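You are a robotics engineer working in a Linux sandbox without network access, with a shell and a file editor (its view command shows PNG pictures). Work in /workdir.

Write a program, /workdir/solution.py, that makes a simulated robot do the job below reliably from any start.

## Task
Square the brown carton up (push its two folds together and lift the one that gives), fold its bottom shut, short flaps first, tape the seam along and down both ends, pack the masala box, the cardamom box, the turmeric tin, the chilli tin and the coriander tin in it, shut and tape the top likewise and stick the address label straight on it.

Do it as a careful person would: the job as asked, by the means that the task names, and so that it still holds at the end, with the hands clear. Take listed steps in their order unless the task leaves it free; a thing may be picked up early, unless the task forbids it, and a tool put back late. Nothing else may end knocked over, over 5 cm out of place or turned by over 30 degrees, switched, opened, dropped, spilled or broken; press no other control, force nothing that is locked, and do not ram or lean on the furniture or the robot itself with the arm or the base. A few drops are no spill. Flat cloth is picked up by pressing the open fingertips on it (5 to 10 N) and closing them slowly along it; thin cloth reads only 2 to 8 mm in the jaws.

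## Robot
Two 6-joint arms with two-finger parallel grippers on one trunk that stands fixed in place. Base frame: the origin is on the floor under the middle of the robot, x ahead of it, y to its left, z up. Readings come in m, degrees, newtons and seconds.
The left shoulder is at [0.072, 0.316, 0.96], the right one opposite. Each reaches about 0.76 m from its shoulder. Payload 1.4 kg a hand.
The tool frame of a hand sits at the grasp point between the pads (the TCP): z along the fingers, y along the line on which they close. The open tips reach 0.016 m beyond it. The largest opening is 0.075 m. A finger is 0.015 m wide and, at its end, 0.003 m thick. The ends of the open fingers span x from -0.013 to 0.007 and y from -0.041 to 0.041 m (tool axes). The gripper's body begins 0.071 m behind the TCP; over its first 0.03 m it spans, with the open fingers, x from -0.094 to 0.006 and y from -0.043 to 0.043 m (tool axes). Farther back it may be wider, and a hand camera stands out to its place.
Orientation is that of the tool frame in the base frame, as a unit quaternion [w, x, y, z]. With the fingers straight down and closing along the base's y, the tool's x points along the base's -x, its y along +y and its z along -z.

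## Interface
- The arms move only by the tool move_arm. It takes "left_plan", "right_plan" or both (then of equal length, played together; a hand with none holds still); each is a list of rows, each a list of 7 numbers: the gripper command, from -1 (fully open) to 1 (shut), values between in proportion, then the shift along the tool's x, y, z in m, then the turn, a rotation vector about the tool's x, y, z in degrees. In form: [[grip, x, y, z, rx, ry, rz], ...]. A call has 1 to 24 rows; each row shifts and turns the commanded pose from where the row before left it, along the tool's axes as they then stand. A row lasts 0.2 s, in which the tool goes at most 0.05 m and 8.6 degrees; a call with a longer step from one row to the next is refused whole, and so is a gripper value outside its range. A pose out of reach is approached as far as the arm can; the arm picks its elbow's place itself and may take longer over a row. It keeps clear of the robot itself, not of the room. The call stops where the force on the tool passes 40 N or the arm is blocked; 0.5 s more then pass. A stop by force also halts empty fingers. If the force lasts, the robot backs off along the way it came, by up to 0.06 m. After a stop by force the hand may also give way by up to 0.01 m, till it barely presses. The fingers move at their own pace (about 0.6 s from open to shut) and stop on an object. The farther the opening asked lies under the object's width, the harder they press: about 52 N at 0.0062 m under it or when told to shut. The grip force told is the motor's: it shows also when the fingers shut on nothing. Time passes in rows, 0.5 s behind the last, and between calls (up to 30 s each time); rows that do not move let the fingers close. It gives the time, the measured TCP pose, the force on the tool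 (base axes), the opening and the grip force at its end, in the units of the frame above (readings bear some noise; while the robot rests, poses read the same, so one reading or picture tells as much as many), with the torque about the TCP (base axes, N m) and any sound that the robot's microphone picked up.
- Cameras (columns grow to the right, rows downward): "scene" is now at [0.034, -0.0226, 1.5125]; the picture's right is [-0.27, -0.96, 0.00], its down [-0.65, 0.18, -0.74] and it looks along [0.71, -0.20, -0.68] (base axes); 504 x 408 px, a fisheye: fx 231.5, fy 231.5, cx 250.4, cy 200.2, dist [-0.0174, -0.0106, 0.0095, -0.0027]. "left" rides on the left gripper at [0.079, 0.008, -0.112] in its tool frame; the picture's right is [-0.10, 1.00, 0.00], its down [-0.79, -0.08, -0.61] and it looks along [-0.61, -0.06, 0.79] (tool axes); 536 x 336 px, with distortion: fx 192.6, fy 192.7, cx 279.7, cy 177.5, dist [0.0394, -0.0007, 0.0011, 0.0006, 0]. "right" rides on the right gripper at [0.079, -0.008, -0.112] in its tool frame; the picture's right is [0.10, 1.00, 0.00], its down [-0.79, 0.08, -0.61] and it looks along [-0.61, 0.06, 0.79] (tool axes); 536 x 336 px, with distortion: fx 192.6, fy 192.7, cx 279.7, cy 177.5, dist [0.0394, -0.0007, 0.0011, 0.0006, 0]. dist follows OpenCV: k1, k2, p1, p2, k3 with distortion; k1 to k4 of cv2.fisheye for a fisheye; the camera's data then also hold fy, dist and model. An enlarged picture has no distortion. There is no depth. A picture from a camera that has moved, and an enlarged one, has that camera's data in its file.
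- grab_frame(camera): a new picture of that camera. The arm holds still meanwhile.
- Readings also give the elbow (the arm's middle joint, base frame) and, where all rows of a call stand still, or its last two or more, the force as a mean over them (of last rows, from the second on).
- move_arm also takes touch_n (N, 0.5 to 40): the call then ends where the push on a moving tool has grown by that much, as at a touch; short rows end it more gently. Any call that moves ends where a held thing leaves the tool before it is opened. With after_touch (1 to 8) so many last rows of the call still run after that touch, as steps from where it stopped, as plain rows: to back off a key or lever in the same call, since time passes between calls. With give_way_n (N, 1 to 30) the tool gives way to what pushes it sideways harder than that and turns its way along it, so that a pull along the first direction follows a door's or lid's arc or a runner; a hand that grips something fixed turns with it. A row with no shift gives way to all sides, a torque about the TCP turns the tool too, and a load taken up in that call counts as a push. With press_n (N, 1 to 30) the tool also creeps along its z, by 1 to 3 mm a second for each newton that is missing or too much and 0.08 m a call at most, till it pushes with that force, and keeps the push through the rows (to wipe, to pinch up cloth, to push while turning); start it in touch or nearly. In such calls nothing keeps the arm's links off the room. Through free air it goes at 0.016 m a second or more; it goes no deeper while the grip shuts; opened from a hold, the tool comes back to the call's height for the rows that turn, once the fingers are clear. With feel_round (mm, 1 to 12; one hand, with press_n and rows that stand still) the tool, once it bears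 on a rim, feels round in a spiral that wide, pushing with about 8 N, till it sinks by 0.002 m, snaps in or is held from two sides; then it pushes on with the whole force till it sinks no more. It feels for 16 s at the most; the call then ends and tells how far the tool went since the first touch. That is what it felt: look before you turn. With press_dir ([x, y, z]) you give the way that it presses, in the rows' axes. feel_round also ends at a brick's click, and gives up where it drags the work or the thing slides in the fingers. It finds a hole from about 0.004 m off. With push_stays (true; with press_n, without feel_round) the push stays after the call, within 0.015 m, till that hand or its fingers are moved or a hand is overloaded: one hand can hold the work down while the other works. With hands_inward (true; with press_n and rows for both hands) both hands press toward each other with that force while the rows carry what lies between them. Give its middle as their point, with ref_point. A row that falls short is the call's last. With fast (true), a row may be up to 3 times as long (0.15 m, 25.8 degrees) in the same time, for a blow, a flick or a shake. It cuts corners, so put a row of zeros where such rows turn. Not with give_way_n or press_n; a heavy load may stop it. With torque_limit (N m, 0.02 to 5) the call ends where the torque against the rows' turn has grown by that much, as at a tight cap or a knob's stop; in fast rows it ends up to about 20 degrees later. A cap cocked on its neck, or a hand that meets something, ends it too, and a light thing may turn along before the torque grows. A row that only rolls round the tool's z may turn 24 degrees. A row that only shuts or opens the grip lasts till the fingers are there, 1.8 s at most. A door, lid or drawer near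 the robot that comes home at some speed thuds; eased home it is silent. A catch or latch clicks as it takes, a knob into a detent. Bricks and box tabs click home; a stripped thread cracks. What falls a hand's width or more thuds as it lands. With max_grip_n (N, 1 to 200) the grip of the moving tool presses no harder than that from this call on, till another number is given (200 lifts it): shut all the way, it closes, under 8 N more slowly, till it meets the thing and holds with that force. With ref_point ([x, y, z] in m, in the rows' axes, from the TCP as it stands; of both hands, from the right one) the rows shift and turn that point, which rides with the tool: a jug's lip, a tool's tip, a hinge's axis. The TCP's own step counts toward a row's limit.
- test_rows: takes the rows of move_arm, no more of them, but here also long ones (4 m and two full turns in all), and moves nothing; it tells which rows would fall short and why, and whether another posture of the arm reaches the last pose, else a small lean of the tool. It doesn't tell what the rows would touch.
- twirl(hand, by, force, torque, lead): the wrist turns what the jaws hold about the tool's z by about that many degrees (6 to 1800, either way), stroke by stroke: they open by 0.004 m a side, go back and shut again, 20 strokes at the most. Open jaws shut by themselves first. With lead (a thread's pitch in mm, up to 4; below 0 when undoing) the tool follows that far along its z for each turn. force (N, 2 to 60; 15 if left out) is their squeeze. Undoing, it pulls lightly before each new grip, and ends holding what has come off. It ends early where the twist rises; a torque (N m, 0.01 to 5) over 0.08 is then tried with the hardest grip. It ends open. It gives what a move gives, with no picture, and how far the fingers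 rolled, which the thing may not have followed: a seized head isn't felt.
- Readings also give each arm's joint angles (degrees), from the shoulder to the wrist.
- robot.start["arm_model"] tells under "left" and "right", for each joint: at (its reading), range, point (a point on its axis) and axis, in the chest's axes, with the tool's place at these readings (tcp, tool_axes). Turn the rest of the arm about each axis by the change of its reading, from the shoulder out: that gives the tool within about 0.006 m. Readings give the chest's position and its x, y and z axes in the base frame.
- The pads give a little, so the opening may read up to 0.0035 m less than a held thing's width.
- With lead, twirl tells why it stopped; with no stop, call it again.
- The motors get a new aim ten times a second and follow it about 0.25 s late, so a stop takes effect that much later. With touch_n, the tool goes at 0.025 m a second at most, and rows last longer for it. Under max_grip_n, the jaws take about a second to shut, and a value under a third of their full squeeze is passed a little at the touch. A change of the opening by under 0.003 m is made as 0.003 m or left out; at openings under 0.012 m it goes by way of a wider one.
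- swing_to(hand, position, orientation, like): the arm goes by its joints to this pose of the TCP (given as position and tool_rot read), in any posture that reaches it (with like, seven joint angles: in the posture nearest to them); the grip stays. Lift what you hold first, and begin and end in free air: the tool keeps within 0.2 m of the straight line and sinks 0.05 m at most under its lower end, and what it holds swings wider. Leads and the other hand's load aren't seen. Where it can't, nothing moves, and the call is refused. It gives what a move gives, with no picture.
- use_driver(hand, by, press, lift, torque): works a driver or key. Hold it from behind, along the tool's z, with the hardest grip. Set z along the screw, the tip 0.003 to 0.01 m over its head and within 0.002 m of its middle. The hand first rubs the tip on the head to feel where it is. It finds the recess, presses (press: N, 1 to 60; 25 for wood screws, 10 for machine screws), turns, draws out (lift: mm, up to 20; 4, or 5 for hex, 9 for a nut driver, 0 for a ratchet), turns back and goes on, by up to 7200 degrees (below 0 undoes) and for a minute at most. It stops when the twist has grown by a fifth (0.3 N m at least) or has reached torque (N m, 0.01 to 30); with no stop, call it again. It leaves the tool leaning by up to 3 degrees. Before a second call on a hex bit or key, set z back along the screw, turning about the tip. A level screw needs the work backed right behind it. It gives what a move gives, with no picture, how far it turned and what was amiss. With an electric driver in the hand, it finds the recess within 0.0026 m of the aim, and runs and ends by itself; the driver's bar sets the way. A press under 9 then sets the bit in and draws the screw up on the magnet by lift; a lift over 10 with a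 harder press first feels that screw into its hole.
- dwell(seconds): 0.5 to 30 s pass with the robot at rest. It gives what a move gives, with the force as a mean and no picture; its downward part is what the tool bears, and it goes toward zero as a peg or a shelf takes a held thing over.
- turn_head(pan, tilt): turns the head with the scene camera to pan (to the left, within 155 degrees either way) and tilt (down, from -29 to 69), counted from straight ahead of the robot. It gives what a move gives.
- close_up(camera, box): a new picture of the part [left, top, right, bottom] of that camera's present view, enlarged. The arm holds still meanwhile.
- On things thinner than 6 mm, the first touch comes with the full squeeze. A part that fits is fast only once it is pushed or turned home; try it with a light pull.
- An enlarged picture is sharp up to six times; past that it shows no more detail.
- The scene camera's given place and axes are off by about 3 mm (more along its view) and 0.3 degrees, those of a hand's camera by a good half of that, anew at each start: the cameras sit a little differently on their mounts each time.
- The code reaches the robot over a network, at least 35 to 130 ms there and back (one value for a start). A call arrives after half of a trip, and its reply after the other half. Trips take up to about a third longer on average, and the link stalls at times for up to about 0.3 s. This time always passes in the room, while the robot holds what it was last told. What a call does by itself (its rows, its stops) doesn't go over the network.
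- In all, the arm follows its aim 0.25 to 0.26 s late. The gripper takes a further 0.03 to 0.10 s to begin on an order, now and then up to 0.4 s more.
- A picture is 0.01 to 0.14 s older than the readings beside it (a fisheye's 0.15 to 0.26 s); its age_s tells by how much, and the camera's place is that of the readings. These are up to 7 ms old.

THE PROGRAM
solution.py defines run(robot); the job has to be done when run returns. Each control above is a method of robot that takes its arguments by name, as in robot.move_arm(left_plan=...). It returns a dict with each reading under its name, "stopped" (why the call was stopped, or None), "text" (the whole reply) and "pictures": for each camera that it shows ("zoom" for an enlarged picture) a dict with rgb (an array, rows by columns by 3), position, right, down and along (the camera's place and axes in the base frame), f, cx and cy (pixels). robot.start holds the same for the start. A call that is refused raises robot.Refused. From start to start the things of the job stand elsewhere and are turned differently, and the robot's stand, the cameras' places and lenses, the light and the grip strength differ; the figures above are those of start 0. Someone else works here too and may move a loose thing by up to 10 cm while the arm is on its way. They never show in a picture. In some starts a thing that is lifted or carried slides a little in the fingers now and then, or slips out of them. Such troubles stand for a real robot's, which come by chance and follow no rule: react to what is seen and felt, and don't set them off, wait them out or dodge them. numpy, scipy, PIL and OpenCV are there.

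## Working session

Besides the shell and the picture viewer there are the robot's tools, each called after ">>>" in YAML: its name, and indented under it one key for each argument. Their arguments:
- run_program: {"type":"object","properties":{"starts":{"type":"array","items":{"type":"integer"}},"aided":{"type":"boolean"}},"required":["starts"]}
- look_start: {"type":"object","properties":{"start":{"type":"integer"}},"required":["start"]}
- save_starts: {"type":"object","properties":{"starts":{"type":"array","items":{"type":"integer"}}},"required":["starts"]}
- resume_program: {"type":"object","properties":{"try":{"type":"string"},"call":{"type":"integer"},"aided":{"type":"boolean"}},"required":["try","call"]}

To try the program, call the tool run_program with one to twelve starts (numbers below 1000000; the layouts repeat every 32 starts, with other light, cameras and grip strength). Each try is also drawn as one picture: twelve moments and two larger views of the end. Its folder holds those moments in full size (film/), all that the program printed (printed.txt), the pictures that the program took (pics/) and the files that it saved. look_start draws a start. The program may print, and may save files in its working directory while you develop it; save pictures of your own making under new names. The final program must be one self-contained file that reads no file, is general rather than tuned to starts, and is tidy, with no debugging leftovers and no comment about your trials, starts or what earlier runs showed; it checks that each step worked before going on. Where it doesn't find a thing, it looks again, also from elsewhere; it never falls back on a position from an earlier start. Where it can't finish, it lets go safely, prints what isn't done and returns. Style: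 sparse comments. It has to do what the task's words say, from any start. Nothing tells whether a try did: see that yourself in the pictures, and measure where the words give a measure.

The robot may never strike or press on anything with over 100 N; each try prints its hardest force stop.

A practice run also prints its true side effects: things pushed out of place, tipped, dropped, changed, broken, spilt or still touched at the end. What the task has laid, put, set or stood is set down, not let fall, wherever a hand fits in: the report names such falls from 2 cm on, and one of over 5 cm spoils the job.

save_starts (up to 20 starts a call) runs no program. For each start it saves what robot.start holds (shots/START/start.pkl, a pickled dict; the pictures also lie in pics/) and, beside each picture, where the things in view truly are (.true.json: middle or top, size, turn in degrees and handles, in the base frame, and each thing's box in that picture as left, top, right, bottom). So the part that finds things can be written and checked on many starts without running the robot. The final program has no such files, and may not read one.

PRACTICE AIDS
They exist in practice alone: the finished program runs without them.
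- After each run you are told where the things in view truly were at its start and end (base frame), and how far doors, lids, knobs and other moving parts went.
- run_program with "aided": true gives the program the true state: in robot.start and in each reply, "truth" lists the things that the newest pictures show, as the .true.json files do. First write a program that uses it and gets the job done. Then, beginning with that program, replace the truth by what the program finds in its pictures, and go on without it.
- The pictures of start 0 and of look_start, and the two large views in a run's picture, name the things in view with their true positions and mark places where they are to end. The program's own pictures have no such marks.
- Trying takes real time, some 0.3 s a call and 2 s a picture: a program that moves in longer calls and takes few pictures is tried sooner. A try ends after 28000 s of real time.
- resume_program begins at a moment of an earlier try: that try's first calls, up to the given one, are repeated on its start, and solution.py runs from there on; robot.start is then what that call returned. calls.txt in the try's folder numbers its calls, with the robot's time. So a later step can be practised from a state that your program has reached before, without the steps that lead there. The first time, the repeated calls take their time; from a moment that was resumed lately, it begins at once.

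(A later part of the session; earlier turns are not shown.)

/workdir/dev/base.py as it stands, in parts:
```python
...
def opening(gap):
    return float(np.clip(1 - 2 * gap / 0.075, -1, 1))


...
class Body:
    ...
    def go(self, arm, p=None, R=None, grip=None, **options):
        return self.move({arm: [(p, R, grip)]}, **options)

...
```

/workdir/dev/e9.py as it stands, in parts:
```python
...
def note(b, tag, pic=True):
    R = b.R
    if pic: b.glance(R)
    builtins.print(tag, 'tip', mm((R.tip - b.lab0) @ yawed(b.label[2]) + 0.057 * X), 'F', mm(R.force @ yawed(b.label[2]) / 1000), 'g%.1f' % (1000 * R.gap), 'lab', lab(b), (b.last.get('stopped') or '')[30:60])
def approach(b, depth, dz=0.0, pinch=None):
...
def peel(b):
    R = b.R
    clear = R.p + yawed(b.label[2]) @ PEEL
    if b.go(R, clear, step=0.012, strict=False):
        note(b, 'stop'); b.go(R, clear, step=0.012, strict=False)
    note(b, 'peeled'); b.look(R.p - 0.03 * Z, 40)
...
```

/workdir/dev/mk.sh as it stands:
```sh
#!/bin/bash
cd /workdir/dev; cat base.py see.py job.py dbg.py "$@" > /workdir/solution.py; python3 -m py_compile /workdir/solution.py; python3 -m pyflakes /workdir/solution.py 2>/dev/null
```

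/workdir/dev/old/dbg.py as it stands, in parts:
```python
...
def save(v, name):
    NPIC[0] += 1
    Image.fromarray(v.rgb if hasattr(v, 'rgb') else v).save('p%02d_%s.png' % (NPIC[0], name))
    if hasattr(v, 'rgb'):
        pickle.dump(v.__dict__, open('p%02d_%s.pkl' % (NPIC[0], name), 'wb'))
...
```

>>> run_program:
  starts: [645,651]
  aided: true

```text
start 645: the program ran to its end; ended at 83 s after 52 calls; force stops 0; side effects: none; picture: runs/162_start645/film.png
truly, at the start (base frame, m): brown carton middle [0.434, 0.035, 0.742], turned -76.0 degrees; masala box middle [0.543, 0.263, 0.758], turned 146.0 degrees; brown carton inside top [0.391, 0.025, 0.818], turned -76.0 degrees; cardamom box middle [0.637, 0.371, 0.758], turned -158.0 degrees; turmeric tin middle [0.398, 0.257, 0.76], turned 32.0 degrees; chilli tin middle [0.363, 0.367, 0.76], turned 143.0 degrees; coriander tin middle [0.716, 0.237, 0.76], turned -154.0 degrees; address label middle [0.404, -0.446, 0.815], turned -85.0 degrees; brown carton front bottom flap middle [0.348, 0.015, 0.742], turned to 0.0 degrees (shut 90.0, open 0.0); brown carton back bottom flap middle [0.383, -0.131, 0.751], turned to 0.0 degrees (shut 90.0, open 0.0); brown carton left bottom flap middle [0.344, 0.05, 0.748], turned to 0.0 degrees (shut 90.0, open 0.0); brown carton back wall middle [0.469, -0.11, 0.751], turned to 178.0 degrees (shut 90.0, open 0.0); brown carton left wall middle [0.426, 0.07, 0.748], turned to 2.0 degrees (shut 90.0, open 0.0); brown carton front top flap middle [0.521, 0.056, 0.742], turned to 0.0 degrees (shut 90.0, open 0.0); brown carton left top flap middle [0.509, 0.089, 0.748], turned to 0.0 degrees (shut 90.0, open 0.0); brown carton back top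 flap middle [0.556, -0.09, 0.751], turned to 0.0 degrees (shut 90.0, open 0.0)
truly, at the end (base frame, m): brown carton middle [0.434, 0.035, 0.742], turned -76.0 degrees; masala box middle [0.543, 0.263, 0.758], turned 146.0 degrees; brown carton inside top [0.391, 0.025, 0.818], turned -76.0 degrees; cardamom box middle [0.637, 0.371, 0.758], turned -158.0 degrees; turmeric tin middle [0.398, 0.257, 0.76], turned 32.0 degrees; chilli tin middle [0.363, 0.367, 0.76], turned 143.0 degrees; coriander tin middle [0.716, 0.237, 0.76], turned -154.0 degrees; address label middle [0.401, -0.44, 0.815], turned -80.0 degrees; label feeder middle [0.43, -0.444, 0.777], turned -85.0 degrees; red tape gun middle [0.488, -0.281, 0.769], turned 2.0 degrees; brown carton back bottom flap middle [0.383, -0.131, 0.751], turned to 0.0 degrees (shut 90.0, open 0.0); brown carton back wall middle [0.469, -0.11, 0.751], turned to 178.0 degrees (shut 90.0, open 0.0)
truly, parts that move: brown carton front bottom flap turns from 90 (shut) to 0 (open) degrees: 0 at the start, 0 to 0 on the way, 0 at the end; brown carton back bottom flap turns from 90 (shut) to 0 (open) degrees: 0 at the start, 0 to 0 on the way, 0 at the end; brown carton left bottom flap turns from 90 (shut) to 0 (open) degrees: 0 at the start, 0 to 0 on the way, 0 at the end; brown carton back wall turns from 90 (shut) to 0 (open) degrees: 178 at the start, 178 to 178 on the way, 178 at the end; brown carton left wall turns from 90 (shut) to 0 (open) degrees: 2 at the start, 2 to 2 on the way, 2 at the end; brown carton front top flap turns from 90 (shut) to 0 (open) degrees: 0 at the start, 0 to 0 on the way, 0 at the end; brown carton left top flap turns from 90 (shut) to 0 (open) degrees: 0 at the start, 0 to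 0 on the way, 0 at the end; brown carton back top flap turns from 90 (shut) to 0 (open) degrees: 0 at the start, 0 to 0 on the way, 0 at the end
(45, 0, 1) depth 0.013 seen -5,2,0
at tip 7,3,-2 F 2,-2,-3 g45.0 lab 0,0,0/0 
close tip 7,3,-2 F 1,-1,-3 g22.0 lab 0,0,0/0 
close tip 7,4,-2 F 0,-1,-2 g14.0 lab 0,0,0/0 
close tip 5,4,-4 F -1,-1,-1 g8.1 lab 0,0,0/0 
close tip 6,4,-2 F -3,0,0 g6.7 lab 0,0,1/0 
shut tip 6,4,-2 F -5,1,2 g6.6 lab 0,0,2/0 
stop tip -13,3,38 F 0,1,0 g0.0 lab -3,6,0/0  the held thing left the tool;
peeled tip -33,1,87 F 1,1,-3 g0.0 lab -3,6,0/0

start 651: the program ran to its end; ended at 76 s after 48 calls; force stops 0; side effects: spice label is still touched; picture: runs/162_start651/film.png
truly, at the start (base frame, m): brown carton middle [0.432, 0.021, 0.742], turned -87.0 degrees; masala box middle [0.469, 0.297, 0.758], turned 10.0 degrees; brown carton inside top [0.387, 0.019, 0.818], turned -87.0 degrees; cardamom box middle [0.601, 0.085, 0.758], turned 123.0 degrees; turmeric tin middle [0.305, 0.284, 0.76], turned 89.0 degrees; chilli tin middle [0.316, 0.401, 0.76], turned -156.0 degrees; coriander tin middle [0.417, 0.202, 0.76], turned -26.0 degrees; address label middle [0.452, -0.529, 0.815], turned -67.0 degrees; red tape gun middle [0.439, -0.331, 0.769], turned 2.0 degrees; label feeder middle [0.476, -0.519, 0.777], turned -67.0 degrees; brown carton left bottom flap middle [0.345, 0.052, 0.748], turned to 0.0 degrees (shut 90.0, open 0.0); brown carton left wall middle [0.43, 0.056, 0.748], turned to 2.0 degrees (shut 90.0, open 0.0); brown carton left top flap middle [0.515, 0.061, 0.748], turned to 0.0 degrees (shut 90.0, open 0.0); brown carton front bottom flap middle [0.343, 0.017, 0.742], turned to 0.0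 degrees (shut 90.0, open 0.0); brown carton right bottom flap middle [0.356, -0.168, 0.744], turned to -0.0 degrees (shut 90.0, open 0.0); brown carton front top flap middle [0.52, 0.026, 0.742], turned to 0.0 degrees (shut 90.0, open 0.0)
truly, at the end (base frame, m): masala box middle [0.469, 0.297, 0.758], turned 10.0 degrees; brown carton inside top [0.387, 0.019, 0.818], turned -87.0 degrees; cardamom box middle [0.601, 0.085, 0.758], turned 123.0 degrees; turmeric tin middle [0.305, 0.284, 0.76], turned 89.0 degrees; chilli tin middle [0.316, 0.401, 0.76], turned -156.0 degrees; coriander tin middle [0.417, 0.202, 0.76], turned -26.0 degrees; address label middle [0.408, -0.55, 0.879], turned -68.0 degrees; label feeder middle [0.476, -0.519, 0.777], turned -67.0 degrees; red tape gun middle [0.439, -0.331, 0.769], turned 2.0 degrees
truly, parts that move: brown carton left bottom flap turns from 90 (shut) to 0 (open) degrees: 0 at the start, 0 to 0 on the way, 0 at the end; brown carton left wall turns from 90 (shut) to 0 (open) degrees: 2 at the start, 2 to 2 on the way, 2 at the end; brown carton left top flap turns from 90 (shut) to 0 (open) degrees: 0 at the start, 0 to 0 on the way, 0 at the end; brown carton front bottom flap turns from 90 (shut) to 0 (open) degrees: 0 at the start, 0 to 0 on the way, 0 at the end; brown carton right bottom flap turns from 90 (shut) to 0 (open) degrees: -0 at the start, -0 to -0 on the way, -0 at the end; brown carton front top flap turns from 90 (shut) to 0 (open) degrees: 0 at the start, 0 to 0 on the way, 0 at the end; brown carton back bottom flap turns from 90 (shut) to 0 (open) degrees: 0 at the start, 0 to 0 on the way, 0 at the end; brown carton right wall turns from 90 (shut) to 0 (open) degrees: 2 at the start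, 2 to 2 on the way, 2 at the end
(45, 0, 1) depth 0.013 seen 0,-3,-5
at tip 14,-3,-4 F 0,-1,2 g45.1 lab 0,0,0/0 
close tip 14,-3,-5 F 0,1,2 g22.0 lab 0,0,0/0 
close tip 14,-3,-5 F -2,1,3 g15.0 lab 0,0,0/0 
close tip 14,-3,0 F -7,1,9 g10.1 lab 1,0,4/0  the held thing left the tool;
close tip 15,-3,7 F -5,-1,6 g5.6 lab 2,-1,7/0  the held thing left the tool;
shut tip 19,-3,14 F -2,-2,5 g0.3 lab 4,-1,12/0 
peeled tip -19,-6,98 F 0,0,-1 g0.3 lab -48,-3,64/52
```

```bash
cd /workdir; cat > /workdir/lm.py <<'EOF'
import sys,glob
from PIL import Image
ds=sys.argv[1:]
im=Image.new('RGB',(1600,260*len(ds)))
for j,d in enumerate(ds):
    for i,f in enumerate(sorted(glob.glob(f'/workdir/runs/{d}/p*_note.png'))[:8]):
        im.paste(Image.open(f).crop((220,90,320,220)).resize((200,260),Image.LANCZOS),(200*i,260*j))
im.save('/tmp/m.png')
EOF
python3 lm.py 162_start645 162_start651; ls runs/162*/mark*
```

```text
runs/162_start645/mark_027_survey.pkl
runs/162_start651/mark_028_survey.pkl
```

View /tmp/m.png

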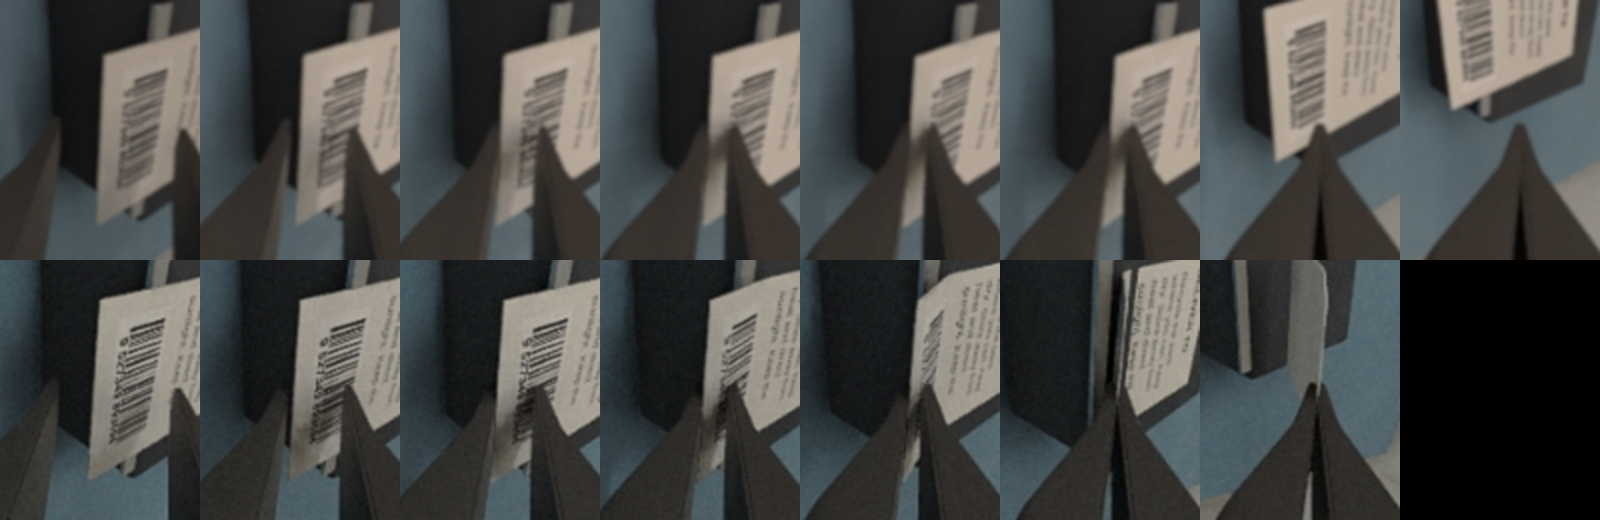

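```bash
cd /workdir/dev; cat > /tmp/x.py <<'EOF'
def trial(b, R):
    approach(b, 0.02)
    b.go(R, grip=opening(0.014), max_grip_n=200, strict=False); note(b, 'close')
    b.go(R, grip=1, rest=2, strict=False); note(b, 'shut')
    b.go(R, R.cp + 0.01 * Z, grip=1, rest=2, strict=False); note(b, 'lift')
    peel(b)
EOF
./mk.sh e9.py /tmp/x.py
```

```text
(no output)
```

>>> resume_program:
  try: "162_start645"
  call: 27
  aided: true

```text
start 645: the program ran to its end; ended at 76 s after 20 calls; force stops 0; side effects: spice label is still touched; picture: runs/163_start645/film.png
truly, at the start (base frame, m): brown carton middle [0.434, 0.035, 0.742], turned -76.0 degrees; masala box middle [0.543, 0.263, 0.758], turned 146.0 degrees; brown carton inside top [0.391, 0.025, 0.818], turned -76.0 degrees; cardamom box middle [0.637, 0.371, 0.758], turned -158.0 degrees; turmeric tin middle [0.398, 0.257, 0.76], turned 32.0 degrees; chilli tin middle [0.363, 0.367, 0.76], turned 143.0 degrees; coriander tin middle [0.716, 0.237, 0.76], turned -154.0 degrees; address label middle [0.404, -0.446, 0.815], turned -85.0 degrees; brown carton front bottom flap middle [0.348, 0.015, 0.742], turned to 0.0 degrees (shut 90.0, open 0.0); brown carton back bottom flap middle [0.383, -0.131, 0.751], turned to 0.0 degrees (shut 90.0, open 0.0); brown carton left bottom flap middle [0.344, 0.05, 0.748], turned to 0.0 degrees (shut 90.0, open 0.0); brown carton back wall middle [0.469, -0.11, 0.751], turned to 178.0 degrees (shut 90.0, open 0.0); brown carton left wall middle [0.426, 0.07, 0.748], turned to 2.0 degrees (shut 90.0, open 0.0); brown carton front top flap middle [0.521, 0.056, 0.742], turned to 0.0 degrees (shut 90.0, open 0.0); brown carton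 left top flap middle [0.509, 0.089, 0.748], turned to 0.0 degrees (shut 90.0, open 0.0); brown carton back top flap middle [0.556, -0.09, 0.751], turned to 0.0 degrees (shut 90.0, open 0.0)
truly, at the end (base frame, m): brown carton middle [0.434, 0.035, 0.742], turned -76.0 degrees; masala box middle [0.543, 0.263, 0.758], turned 146.0 degrees; brown carton inside top [0.391, 0.025, 0.818], turned -76.0 degrees; cardamom box middle [0.637, 0.371, 0.758], turned -158.0 degrees; turmeric tin middle [0.398, 0.257, 0.76], turned 32.0 degrees; chilli tin middle [0.363, 0.367, 0.76], turned 143.0 degrees; coriander tin middle [0.716, 0.237, 0.76], turned -154.0 degrees; address label middle [0.349, -0.455, 0.882], turned -87.0 degrees; label feeder middle [0.43, -0.444, 0.777], turned -85.0 degrees; red tape gun middle [0.488, -0.281, 0.769], turned 2.0 degrees; brown carton back bottom flap middle [0.383, -0.131, 0.751], turned to 0.0 degrees (shut 90.0, open 0.0); brown carton back wall middle [0.469, -0.11, 0.751], turned to 178.0 degrees (shut 90.0, open 0.0)
truly, parts that move: brown carton front bottom flap turns from 90 (shut) to 0 (open) degrees: 0 at the start, 0 to 0 on the way, 0 at the end; brown carton back bottom flap turns from 90 (shut) to 0 (open) degrees: 0 at the start, 0 to 0 on the way, 0 at the end; brown carton left bottom flap turns from 90 (shut) to 0 (open) degrees: 0 at the start, 0 to 0 on the way, 0 at the end; brown carton back wall turns from 90 (shut) to 0 (open) degrees: 178 at the start, 178 to 178 on the way, 178 at the end; brown carton left wall turns from 90 (shut) to 0 (open) degrees: 2 at the start, 2 to 2 on the way, 2 at the end; brown carton front top flap turns from 90 (shut) to 0 (open) degrees: 0 at the start, 0 to 0 on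 the way, 0 at the end; brown carton left top flap turns from 90 (shut) to 0 (open) degrees: 0 at the start, 0 to 0 on the way, 0 at the end; brown carton back top flap turns from 90 (shut) to 0 (open) degrees: 0 at the start, 0 to 0 on the way, 0 at the end
(45, 0, 1) depth 0.02 seen -5,2,0
at tip 14,0,-1 F 0,0,-2 g45.0 lab 0,0,0/0 
close tip 14,1,-2 F 1,-1,-1 g14.0 lab 0,0,3/0 
shut tip 22,-1,10 F -2,-2,7 g0.3 lab 7,-3,13/0 
lift tip 18,0,12 F 2,-1,-2 g0.3 lab 3,-2,13/0 
peeled tip -22,-3,99 F 1,0,-2 g0.3 lab -56,-6,66/55
```

>>> resume_program:
  try: "162_start651"
  call: 28
  aided: true

```text
start 651: the program ran to its end; ended at 78 s after 16 calls; force stops 0; side effects: spice label is still touched; picture: runs/164_start651/film.png
truly, at the start (base frame, m): brown carton middle [0.432, 0.021, 0.742], turned -87.0 degrees; masala box middle [0.469, 0.297, 0.758], turned 10.0 degrees; brown carton inside top [0.387, 0.019, 0.818], turned -87.0 degrees; cardamom box middle [0.601, 0.085, 0.758], turned 123.0 degrees; turmeric tin middle [0.305, 0.284, 0.76], turned 89.0 degrees; chilli tin middle [0.316, 0.401, 0.76], turned -156.0 degrees; coriander tin middle [0.417, 0.202, 0.76], turned -26.0 degrees; address label middle [0.452, -0.529, 0.815], turned -67.0 degrees; red tape gun middle [0.439, -0.331, 0.769], turned 2.0 degrees; label feeder middle [0.476, -0.519, 0.777], turned -67.0 degrees; brown carton left bottom flap middle [0.345, 0.052, 0.748], turned to 0.0 degrees (shut 90.0, open 0.0); brown carton left wall middle [0.43, 0.056, 0.748], turned to 2.0 degrees (shut 90.0, open 0.0); brown carton left top flap middle [0.515, 0.061, 0.748], turned to 0.0 degrees (shut 90.0, open 0.0); brown carton front bottom flap middle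 [0.343, 0.017, 0.742], turned to 0.0 degrees (shut 90.0, open 0.0); brown carton right bottom flap middle [0.356, -0.168, 0.744], turned to -0.0 degrees (shut 90.0, open 0.0); brown carton front top flap middle [0.52, 0.026, 0.742], turned to 0.0 degrees (shut 90.0, open 0.0)
truly, at the end (base frame, m): brown carton middle [0.432, 0.021, 0.742], turned -87.0 degrees; masala box middle [0.469, 0.297, 0.758], turned 10.0 degrees; brown carton inside top [0.387, 0.019, 0.818], turned -87.0 degrees; cardamom box middle [0.601, 0.085, 0.758], turned 123.0 degrees; turmeric tin middle [0.305, 0.284, 0.76], turned 89.0 degrees; chilli tin middle [0.316, 0.401, 0.76], turned -156.0 degrees; coriander tin middle [0.417, 0.202, 0.76], turned -26.0 degrees; address label middle [0.409, -0.553, 0.879], turned -68.0 degrees; label feeder middle [0.476, -0.519, 0.777], turned -67.0 degrees; red tape gun middle [0.439, -0.331, 0.769], turned 2.0 degrees
truly, parts that move: brown carton left bottom flap turns from 90 (shut) to 0 (open) degrees: 0 at the start, 0 to 0 on the way, 0 at the end; brown carton left wall turns from 90 (shut) to 0 (open) degrees: 2 at the start, 2 to 2 on the way, 2 at the end; brown carton left top flap turns from 90 (shut) to 0 (open) degrees: 0 at the start, 0 to 0 on the way, 0 at the end; brown carton front bottom flap turns from 90 (shut) to 0 (open) degrees: 0 at the start, 0 to 0 on the way, 0 at the end; brown carton right bottom flap turns from 90 (shut) to 0 (open) degrees: -0 at the start, -0 to -0 on the way, -0 at the end; brown carton front top flap turns from 90 (shut) to 0 (open) degrees: 0 at the start, 0 to 0 on the way, 0 at the end; brown carton back bottom flap turns from 90 (shut) to 0 (open) degrees: 0 at the start, 0 to 0 on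 the way, 0 at the end; brown carton right wall turns from 90 (shut) to 0 (open) degrees: 2 at the start, 2 to 2 on the way, 2 at the end
(45, 0, 1) depth 0.02 seen -1,-2,-4
at tip 19,-3,-4 F 0,0,1 g45.1 lab 0,0,0/0 
close tip 17,-2,-5 F -5,2,4 g15.4 lab 0,0,2/0 
shut tip 20,-2,4 F -9,1,10 g5.9 lab 3,-1,8/0 
lift tip 24,-2,12 F -3,-3,4 g0.3 lab 6,-2,13/0 
peeled tip -15,-8,96 F 0,-1,-3 g0.3 lab -49,-6,64/54
```

```bash
cd /workdir/dev; grep -n "def pinch_label" job.py; sed -n 1640,1860p job.py
```

```text
1702:    def pinch_label(self, middle, depth):
        hang = GRASP_Z - TABLE + 0.00025 * pitch
        spot = lifted(box.at(s, w), TABLE + 0.011 + hang)
        inward = lifted(box.c - spot, 0) * 0.25
        over = spot + inward + 0.165 * Z
        self.travel({L: (over, L.leant(over, R, 8))})
        self.go(L, spot + inward + 0.11 * Z, R, step=0.02)
        self.settle(L)
        spot = spot - self.sight_held(name, hang) * box.t
        self.move({L: [(spot + inward + 0.055 * Z, R), (spot + 0.045 * Z,)]}, step=0.015)
        self.lowered = True
        self.put(spot, L.gap + 0.012)
        intrue(self, name, s, w)  #D
        self.move({L: [(spot + 0.045 * Z,), (spot + inward + 0.11 * Z,), (over, L.leant(over, R, 8))]}, step=0.025)

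    def packed(self, name):
        self.see_open(np.maximum(self.flaps, -38))
        for other in {name, *self.inside}:
            overturned = other == name and self.goods[name][3] == OVERTURNED
            if (pose := find_packed(self.picture, other, (*self.box.c[:2], self.box.yaw), RIM, overturned)) is not None:
                self.inside[other] = goods_blocks(other, pose)
                if other == name:
                    self.note(name, pose)
                    if not self.lowered: print('SLIPPED IN', name, mm(self.box.local(pose[:3])[:2]), pose[2:].round()), intrue(self, name, 0, 0)  #D
        return name in self.inside and self.lowered

    def pack(self):
        self.inside = {}
        for name in GOODS:
            self.until(partial(self.packed, name), f'the {name} is not in its place in the carton', self.pack_one, name)
            del self.goods[name]
            self.blocks.pop(name, None)


ASIDE = -0.022
PINCHES = [(pitch, skew, side) for pitch in (45, 40, 35, 30) for skew in (0, 15, -15, 30, 38) for side in (1, -1)]
PEEL = vec(-0.04, 0, 0.09)


def pinch_pose(tip, yaw, pitch, skew=0, side=1):
    """Jaws that close on a level sheet, with their ends at tip. Skew and the camera's side leave the plane of the pads as it is."""
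    R = yawed(yaw) @ rot(Y, 90 - pitch) @ yawed(skew * side) @ tool(X, side * Y)
    return tip - 0.016 * R[:, 2], R


class Job(Packer):
    def return_gun(self):
        self.bring_gun(self.gun_home, 2)

    def turn_box(self):
        self.place_box((*BENCH[:2], 208), 0.03, 7)

    def label_end(self, depth, pinch):
        return pinch_pose(lifted(self.label, LABEL_Z) - (LABEL[0] / 2 - depth) * yawed(self.label[2]) @ X, self.label[2], *pinch)

    def pinch_worth(self, pinch):
        pitch, skew, side = pinch
        p, Q = self.label_end(0.013, pinch)
        poses = [(p + d, Q) for d in (0, -0.04 * Q[:, 2], yawed(self.label[2]) @ PEEL)] + [pinch_pose(self.box.at(0.04, ASIDE, 0.03), self.box.yaw - 180, 58, skew, side)]
        q, margin = self.R.chain.ik(*map(np.array, zip(*poses)))
        ease = min(margin.min() / 7, self.room(self.R, q, 0.045, ignore=('feeder', 'carton')).min() / 0.012, 1)
        return ease - (45 - pitch) / 40 - abs(skew) / 200 + side / 20

    def pinch_label(self, middle, depth):
        """Closes the right fingers on the end that juts from the feeder; that bends it upward."""
        R = self.R
        aim, Q = self.label_end(depth, self.pinch)
        self.travel({R: (aim - 0.04 * Q[:, 2], Q, opening(0.045))})
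        self.settle(R)
        seen = find_label_near(self.without_arms(self.glance(R), 0.001), self.label)
        print('label hover', seen is not None and mm((seen - middle) @ yawed(self.label[2])))  #D
        if seen is None or np.linalg.norm(seen - middle) > 0.028:
            raise Upset('the label has been moved')
        self.move({R: [(aim + seen - middle - back * Q[:, 2],) for back in (0.02, 0)]}, step=0.01)
        self.settle(R)
        st(self, 'atlabel', R), tr(self, 'address label')  #D
        self.go(R, grip=opening(0.014), max_grip_n=200, strict=False)
        st(self, 'closing', R), tr(self, 'address label')  #D
        self.go(R, R.cp + 0.01 * Z, grip=1, rest=3, strict=False)
        st(self, 'label', R), tr(self, 'address label')  #D
        return R.gap < 0.008

    def peel_label(self):
        R = self.R
        R.let_go()
        middle, self.pinch = lifted(self.label, LABEL_Z), max(PINCHES, key=self.pinch_worth)
        print('pinch', self.pinch, round(self.pinch_worth(self.pinch), 2))  #D
        if not any(self.pinch_label(middle, depth) for depth in (0.013, 0.007, 0.002)):
            raise Upset('the fingers close on the feeder')
        clear = R.p + yawed(self.label[2]) @ PEEL
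        if self.go(R, clear, step=0.012, strict=False):
            self.go(R, clear, step=0.012)
        st(self, 'peeled', R), tr(self, 'address label')  #D
        R.load = np.array([[x, 0, z, 0.015] for x in (-0.025, 0.025) for z in (0.03, 0.06, 0.1)])

    def take_label(self):
        """The label is too thin to show in the opening, so only a look tells whether it has come along."""
        try:
            self.see_feeder()
        except Failed:
            if not len(self.R.load):
                raise
        else:
            self.peel_label()

    def label_hold(self, ahead, h):
        return pinch_pose(self.box.at(-ahead, ASIDE, h), self.box.yaw - 180, 58, *self.pinch[1:])

    def aim_label(self):
        """Steers the hanging label over its place, by sight."""
        R, box = self.R, self.box
        p, Q = self.label_hold(-0.02, 0.11)
        self.travel({R: (p, Q)})
        self.settle(R)
        edge = box.at(0.0293, ASIDE, 0.116)
        for _ in range(4):
            pic = self.look(box.at(0, ASIDE, 0.05), 45)
            pic.free[:] = 1 - (self.card_in(pic) > pic.mask(box_shape((*box.c[:2], box.yaw, 0, 90, 90, 90, 90), RIM)))
            seen = find_held_label(pic, edge, box.yaw - 180)
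            tr(self, 'address label')  #D
            if seen is None:
                raise Upset('the label is not in the hand')
            off, turned = lifted(seen - edge, 0), seen[2] - box.yaw + 180
            if np.linalg.norm(off) < 0.007 and abs(turned) < 2:
                return
            R.trim, R.twist = R.trim - off, yawed(-turned) @ R.twist
            self.go(R, rest=1)

    def dab(self, at, force, gap=0.0):
        """The left fingertips press on the top."""
        Q = tool(-Z - 0.6 * self.box.n, self.box.n)
        return (*fingertip(self.L, at, Q, -force * Z)[:2], opening(gap))

    def press_label(self, s, w):
        over = self.dab(self.box.at(s, w, 0.045), 0, 0.03)
        self.travel({self.L: over})
        self.settle(self.L)
        self.move({self.L: [self.dab(self.box.at(s, w, 0.002), 8, 0.03)]}, step=0.008, rest=1)
        st(self, 'dab', self.L)  #D
        return over

    def lay_label(self):
        """The free end lands first and the left hand presses it on; then the right hand lets go."""
        L, R, box = self.L, self.R, self.box
        self.take_label()
        self.aim_label()
        for way in ((-0.02, 0.075), (-0.021, 0.062), (-0.03, 0.048), (-0.039, 0.035), (-0.044, 0.024)):
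            self.move({R: [self.label_hold(*way)]}, step=0.008, rest=1)
        over = self.press_label(-0.028, ASIDE)
        R.let_go()
        self.go(R, R.cp + 0.006 * Z, grip=opening(0.015))
        self.go(R, R.cp + 0.04 * box.t, step=0.006)
        self.go(R, R.cp + 0.03 * box.t + 0.05 * Z)
        self.rest(R)
        self.move({L: [over]}, step=0.015)

    def labelled(self):
        self.persist(self.rest)
        self.see_box(RIM, (90, 90, 90, 90))
        self.stuck, fits = find_stuck_label(self.picture, vec(*self.box.at(0, ASIDE)[:2], self.box.yaw), RIM + 0.003)
        print('label', mm(self.box.local(self.stuck)[:2]), round(wrap(self.stuck[2] - self.box.yaw, 180), 1), round(fits, 2)), tr(self, 'address label', 'brown carton')  #D
        return fits > 0.6 and np.abs(self.box.local(self.stuck)[:2]).max() < 0.06

    def smooth_label(self):
        s, w, _ = self.box.local(self.stuck)
        for d in (0.038, 0, -0.038):
            self.move({self.L: [self.press_label(s + d, w)]}, step=0.015)

    def stick_label(self):
        self.until(self.labelled, 'the label is not on the carton', self.lay_label)
        self.persist(self.smooth_label)
        if not self.labelled() or abs(wrap(self.stuck[2] - self.box.yaw, 180)) > 8:
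            raise Failed('the label does not lie straight')

    def give_up(self):
        for last in (self.back_off, *(partial(self.set_down_here, a) for a in (self.L, self.R) if len(a.load)), self.rest):
            with suppress(Failed, Upset, self.robot.Refused):
                last()
```

```bash
cd /workdir/dev; cat e9.py; echo ------; cat /tmp/x.py; echo -----; cat mk.sh; cat mkfinal.sh; cat upto; cat main.py; ls /workdir/runs | tail -40
```

```text
def lab(b):
    t = thing(b, 'address label')
    return t and mm((np.array(t['centre']) - b.lab0) @ yawed(b.label[2])) + '/%s' % t.get('tilt')
def note(b, tag, pic=True):
    R = b.R
    if pic: b.glance(R)
    builtins.print(tag, 'tip', mm((R.tip - b.lab0) @ yawed(b.label[2]) + 0.057 * X), 'F', mm(R.force @ yawed(b.label[2]) / 1000), 'g%.1f' % (1000 * R.gap), 'lab', lab(b), (b.last.get('stopped') or '')[30:60])
def approach(b, depth, dz=0.0, pinch=None):
    R = b.R
    b.see_feeder(); b.lab0 = np.array(thing(b, 'address label')['centre'])
    middle, b.pinch = lifted(b.label, LABEL_Z), pinch or max(PINCHES, key=b.pinch_worth)
    aim, Q = b.label_end(0.013, b.pinch)
    b.travel({R: (aim - 0.04 * Q[:, 2], Q, opening(0.045))}); b.settle(R)
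    seen = find_label_near(b.without_arms(b.glance(R), 0.001), b.label)
    aim = b.label_end(depth, b.pinch)[0] + dz * Z
    builtins.print(b.pinch, 'depth', depth, 'seen', mm((seen - b.lab0) @ yawed(b.label[2])))
    b.move({R: [(aim + seen - middle - back * Q[:, 2],) for back in (0.02, 0)]}, step=0.01); b.settle(R)
    note(b, 'at')
    return Q
def peel(b):
    R = b.R
    clear = R.p + yawed(b.label[2]) @ PEEL
    if b.go(R, clear, step=0.012, strict=False):
        note(b, 'stop'); b.go(R, clear, step=0.012, strict=False)
    note(b, 'peeled'); b.look(R.p - 0.03 * Z, 40)
def run(robot):
    b = Job(robot)
    if not resume(b): b.survey(); mark(b, 'survey')
    b.box = Box(*BENCH[:2], 210, RIM)
    trial(b, b.R)
------
def trial(b, R):
    approach(b, 0.02)
    b.go(R, grip=opening(0.014), max_grip_n=200, strict=False); note(b, 'close')
    b.go(R, grip=1, rest=2, strict=False); note(b, 'shut')
    b.go(R, R.cp + 0.01 * Z, grip=1, rest=2, strict=False); note(b, 'lift')
    peel(b)
-----
#!/bin/bash
cd /workdir/dev; cat base.py see.py job.py dbg.py "$@" > /workdir/solution.py; python3 -m py_compile /workdir/solution.py; python3 -m pyflakes /workdir/solution.py 2>/dev/null
#!/bin/bash
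cd /workdir/dev; cat base.py see.py job.py main.py | grep -v '#D$' > ${1:-/workdir/solution.py}; python3 -m py_compile ${1:-/workdir/solution.py}; python3 -m pyflakes ${1:-/workdir/solution.py} 2>/dev/null; wc ${1:-/workdir/solution.py}
#!/bin/bash
# usage: upto STAGE [tags to look at]
cd /workdir/dev; echo "LAST = '$1'; PEEK = '$2'.split()" > /tmp/last.py; ./mk.sh e1.py /tmp/last.py


def run(robot):
    job = Job(robot)
    steps = [('square the carton up', (job.survey, job.square, job.park_gun, job.stand_tube)),
             ('fold its bottom shut', (job.crease_flaps, job.shut_short, job.shut_bottom)),
             ('tape the bottom', (job.tape_seam,)),
             ('pack the goods', (job.turn_over, job.spread_flaps, job.pack)),
             ('fold the top shut', (job.shut_top,)),
             ('tape the top', (job.tape_seam,)),
             ('put the tape gun back', (job.return_gun,)),
             ('stick the label on', (job.turn_box, job.stick_label))]
    while steps:
        try:
            for part in steps[0][1]:
                part()
        except Exception as trouble:
            print(f'Stopped: {trouble}. Not done: {", ".join(name for name, _ in steps)}.')
            return job.give_up()
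        steps.pop(0)
    print('The carton is packed, taped and labelled.')
155_start417
155_start418
155_start419
156_start413
157_start413
158_start420
158_start421
158_start422
158_start423
158_start424
158_start425
158_start426
158_start427
158_start445
158_start446
158_start450
158_start469
159_start518
159_start522
159_start550
159_start554
159_start586
159_start618
160_start423
161_start640
161_start641
161_start642
161_start643
161_start644
161_start645
161_start646
161_start647
161_start648
161_start649
161_start650
161_start651
162_start645
162_start651
163_start645
164_start651
```

```bash
cd /workdir/dev; grep -n "def see_feeder" -A32 job.py; grep -n "def until" -B2 -A25 job.py; grep -n "def persist" -A22 job.py;  grep -n "def find_label" -A32 see.py; grep -n "def find_feeder" -A40 see.py; grep -n "def find_held_label" -A40 see.py; grep -n "^LABEL" see.py job.py base.py
```

```text
274:    def see_feeder(self):
275-        seen = self.search('the label', (((0.42, -0.42), 80), ((0.45, -0.35), 115)),
276-                           lambda pic: find_label(pic, lambda p: self.on_table(p) and p[1] < -0.1))
277-        self.label = seen if self.label is None else vec(*seen[:2], self.label[2] + wrap(seen[2] - self.label[2], 180))
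278-        self.blocks['feeder'] = [slab(self.label, (0.12, 0.118, 0.075), (0.026, 0, 0)), slab(self.label, (0.114, 0.076, 0.075))]
279-        err(self, 'address label', self.label)  #D
280-
281-    def see_flat(self):
282-        self.flat = self.search('the flat carton', (((0.42, 0.04), 85), ((0.45, 0.04), 115)), lambda pic: find_flat(pic, self.on_table))
283-        self.tube = vec(*self.flat, 2)
284-        self.blocks['carton'] = [slab(self.flat, (0.253, 0.37, 0.012))]
285-        err(self, 'flat', self.flat)  #D
286-
287-
288-GRASP_Z = TABLE + 0.028
289-
290-
291-class Handler(Bench):
292-    """Picks up and sets down the packets and tins with the left hand."""
293-
294-    def best_pose(self, p, R, cost, gap, ignore, clear=0.012):
295-        """Index of the cheapest of these left-hand poses that is in reach, also from above, and has room."""
296-        L = self.L
297-        (q, margin), (above, margin_above) = L.chain.ik(p, R), L.chain.ik(p + 0.055 * Z, R)
298-        ok = np.flatnonzero(np.minimum(margin, margin_above) > 4)
299-        cost = cost + np.abs(q[:, 5]) * 0.6 + 3 * self.missed(p, R)
300-        ok = ok[np.argsort(cost[ok])][:400]
301-        if len(ok):
302-            room, by_carton = (np.min([self.room(L, k[ok], gap, ignore=('table', soft, *ignore)) for k in (q, above)], axis=0) for soft in ('carton', ''))
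303-            if room.max() > 0:
304-                return ok[np.argmin(cost[ok] + 300 * (np.maximum(clear - room, 0) - np.minimum(by_carton, 0)) + 50 * (room < 0))]
305-
306-    def grasp(self, name, pitches, rolls=(0,), gap=0.075):
135-            self.back_off()
136-
137:    def until(self, done, failure, step, *args, tries=5):
138-        for _ in range(tries):
139-            self.attempt(step, *args)
140-            if done():
141-                return
142-            print('AGAIN', failure)  #D
143-        raise Failed(failure)
144-
145-    def without_arms(self, pic, spare=0.008):
146-        for a in (self.L, self.R):
147-            centres, radii = a.balls(a.q, a.gap, loaded=False)
148-            pic.cover(centres[0], radii + spare)
149-        return pic
150-
151-    def look(self, at, half=80):
152-        """An enlarged picture from the head."""
153-        u = np.clip(self.whole.project(at), half, np.array(self.whole.rgb.shape[1::-1]) - half)
154-        reply = self.robot.close_up(camera='scene', box=[float(v) for v in (*(u - half), *(u + half))])
155-        pic = self.without_arms(Picture(reply['pictures']['zoom'], self.whole.blue, self.mount))
156-        shot(self, pic, reply)  #D
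157-        return pic
158-
159-    def glance(self, arm, blue=None):
160-        reply = self.robot.grab_frame(camera=arm.name)
161-        frame = reply['pictures'][arm.name]
162-        place, axes = arm.truly(frame['position'], np.column_stack([frame[k] for k in AXES]))
115:    def persist(self, step, *args, review=lambda: False):
116-        """Repeats a step that is upset, unless the review then finds it done."""
117-        for left in (3, 2, 1, 0):
118-            try:
119-                return step(*args)
120-            except Upset as trouble:
121-                print('UPSET', step.__name__, args[:1], trouble)  #D
122-                self.back_off()
123-                if review():
124-                    return None
125-                if not left:
126-                    raise Failed(str(trouble))
127-
128-    def attempt(self, step, *args):
129-        """Runs a step whose outcome is then looked at."""
130-        try:
131-            step(*args)
132-            self.rest()
133-        except Upset as trouble:
134-            print('UPSET', getattr(step, 'func', step).__name__, trouble)  #D
135-            self.back_off()
136-
137-    def until(self, done, failure, step, *args, tries=5):
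342:def find_label(pic, where):
343-    """Pose of the label on its feeder; the yaw points from its free end into the feeder."""
344-    white = (pic.val > 0.5) & (pic.sat < 0.2)
345-    dark = (pic.val < 0.32) & (pic.sat < 0.3)
346-    score = cv2.morphologyEx(white.astype(np.uint8), cv2.MORPH_CLOSE, np.ones((5, 5), np.uint8)) * 1.5 - 0.5
347-    guesses = [(*p[:2], a) for area, p in pic.blobs(white, LABEL_Z) if 0.003 < area < 0.012 and where(p) for a in range(0, 180, 10)]
348-    if guesses:
349-        pose = pic.fit(score, lambda x: placed([CORNERS * LABEL], x, LABEL_Z), guesses, (0.006, 0.006, 4))
350-        if pic.share(score, placed([CORNERS * LABEL], pose, LABEL_Z)) > 0.5:
351-            ends = [pic.share(dark, placed([CORNERS * (0.02, 0.1, 0) + s * 0.072 * X], pose, LABEL_Z)) for s in (1, -1)]
352-            return vec(*pose[:2], wrap(pose[2] + 180 * (ends[1] > ends[0] + 0.2 or pose[2] > 90 and ends[0] < ends[1] + 0.2)))
353-
354-
355-FLAT = [CORNERS * (HEIGHT + 2 * FLAP, LENGTH + WIDTH - 0.002, 0.004) + 0.006 * Z]
356-
357-
358-def find_flat(pic, where):
359-    """Pose of the flat carton; with yaw 0 the fold that lifts is on the right."""
360-    score = pic.card() - 1.5 * pic.coloured(0, 60, 0.62)
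361-    guesses = [(*p[:2], a) for area, p in pic.blobs(score > 0.5, TABLE) if area > 0.03 and where(p) for a in range(-90, 90, 10)]
362-    if guesses:
363-        pose = pic.fit(score, lambda x: placed(FLAT, x), guesses, (0.016, 0.016, 5), 6)
364-        slots = [min(pic.share(pic.val, placed([CORNERS * (0.05, 0.003, 0) + (x, y, 0.01)], pose)) for y in s * np.arange(0.023, 0.048, 0.002))
365-                 for s in (1, -1) for x in (-0.09, 0.09)]
366-        if pic.share(score, placed(FLAT, pose)) > 0.4:
367-            return vec(*pose[:2], wrap(pose[2] + 180 * (sum(slots[2:]) < 0.85 * sum(slots[:2]))))
368-
369-
370-FLAT_EDGE = np.array([[(s * 0.125, y, 0.013 if y < 0 else 0.0065 + 0.003 * s), s * X] for s in (1, -1) for y in np.linspace(-0.175, 0.175, 32) if abs(y) > 0.045]
371-                     + [[(x, s * (0.1825 + 0.0025 * (abs(x) < HEIGHT / 2)), 0.0105 - 0.0025 * s), s * Y] for s in (1, -1) for x in np.linspace(-0.11, 0.11, 20)])
372-
373-
374-def find_outline(pic, at, out, span):
--
488:def find_label_near(pic, near):
489-    """Middle of the label at close range, where its size tells how far off it is."""
490-    score = 2.0 * cv2.morphologyEx(((pic.val > 0.36) & (pic.sat < 0.18)).astype(np.uint8), cv2.MORPH_CLOSE, np.ones((9, 9), np.uint8)) - 1
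491-    middle = lifted(near, LABEL_Z)
492-
493-    def shape(x):
494-        return [placed([CORNERS * LABEL], x, LABEL_Z)[0] + x[3] * unit(middle - pic.o)]
495-
496-    x = pic.fit(score, shape, [(*near, 0)], (0.006, 0.006, 4, 0.01))
497-    if pic.share(score, shape(x)) > 0.75 and abs(wrap(x[2] - near[2])) < 12:
498-        return shape(x)[0].mean(0)
499-
500-
501-def label_shape(edge, yaw):
502-    """The label leads off from the middle of its held edge and droops."""
503-    s, c = sincos(48 - 30 * np.linspace(0.93, 0.07, 7) ** 3)
504-    spine = np.vstack([np.zeros(3), np.cumsum(np.c_[c, 0 * c, -s], 0) * LABEL[0] / 7])
505-    return placed([np.array([p + k * LABEL[1] * Y for p in pair for k in (-0.5, 0.5)]) for pair in zip(spine, spine[1:])], (*edge[:2], yaw), edge[2])
506-
507-
508-def paper(pic):
509-    """Speaks for the printed label or for the carton at each pixel."""
510-    white = cv2.morphologyEx(((pic.val > 0.42) & (pic.sat < 0.24) & (pic.table < 0.1)).astype(np.uint8), cv2.MORPH_CLOSE, np.ones((7, 7), np.uint8))
511-    return np.where(white, 1, -np.abs(pic.card()))
512-
513-
514-def find_held_label(pic, edge, yaw):
515-    """The middle of the held edge, and the yaw."""
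516-    score = paper(pic) - 0.1
517-
518-    def shape(x):
519-        return label_shape(edge + (*x[:2], 0), yaw + x[2])
520-
514:def find_held_label(pic, edge, yaw):
515-    """The middle of the held edge, and the yaw."""
516-    score = paper(pic) - 0.1
517-
518-    def shape(x):
519-        return label_shape(edge + (*x[:2], 0), yaw + x[2])
520-
521-    x = pic.fit(score, shape, [(a, b, 0) for a in (-0.012, 0, 0.012) for b in (-0.012, 0, 0.012)], (0.004, 0.004, 3), 5, 4)
522-    print('held label', x.round(3), pic.share(score, shape(x)))  #D
523-    return vec(*(edge[:2] + x[:2]), yaw + x[2]) if pic.share(score, shape(x)) > 0.4 else None
524-
525-
526-def find_stuck_label(pic, near, z):
527-    score = paper(pic)
528-    guesses = [near + (x, y, a) for x in (-0.03, 0, 0.03) for y in (-0.03, 0, 0.03) for a in (-15, 0, 15)]
529-    pose = pic.fit(score, lambda x: placed([CORNERS * LABEL], x, z), guesses, (0.008, 0.008, 4))
530-    return pose, pic.share(score, placed([CORNERS * LABEL], pose, z))
see.py:8:LABEL = vec(0.114, 0.076, 0.0)
see.py:9:LABEL_Z = TABLE + 0.075
```

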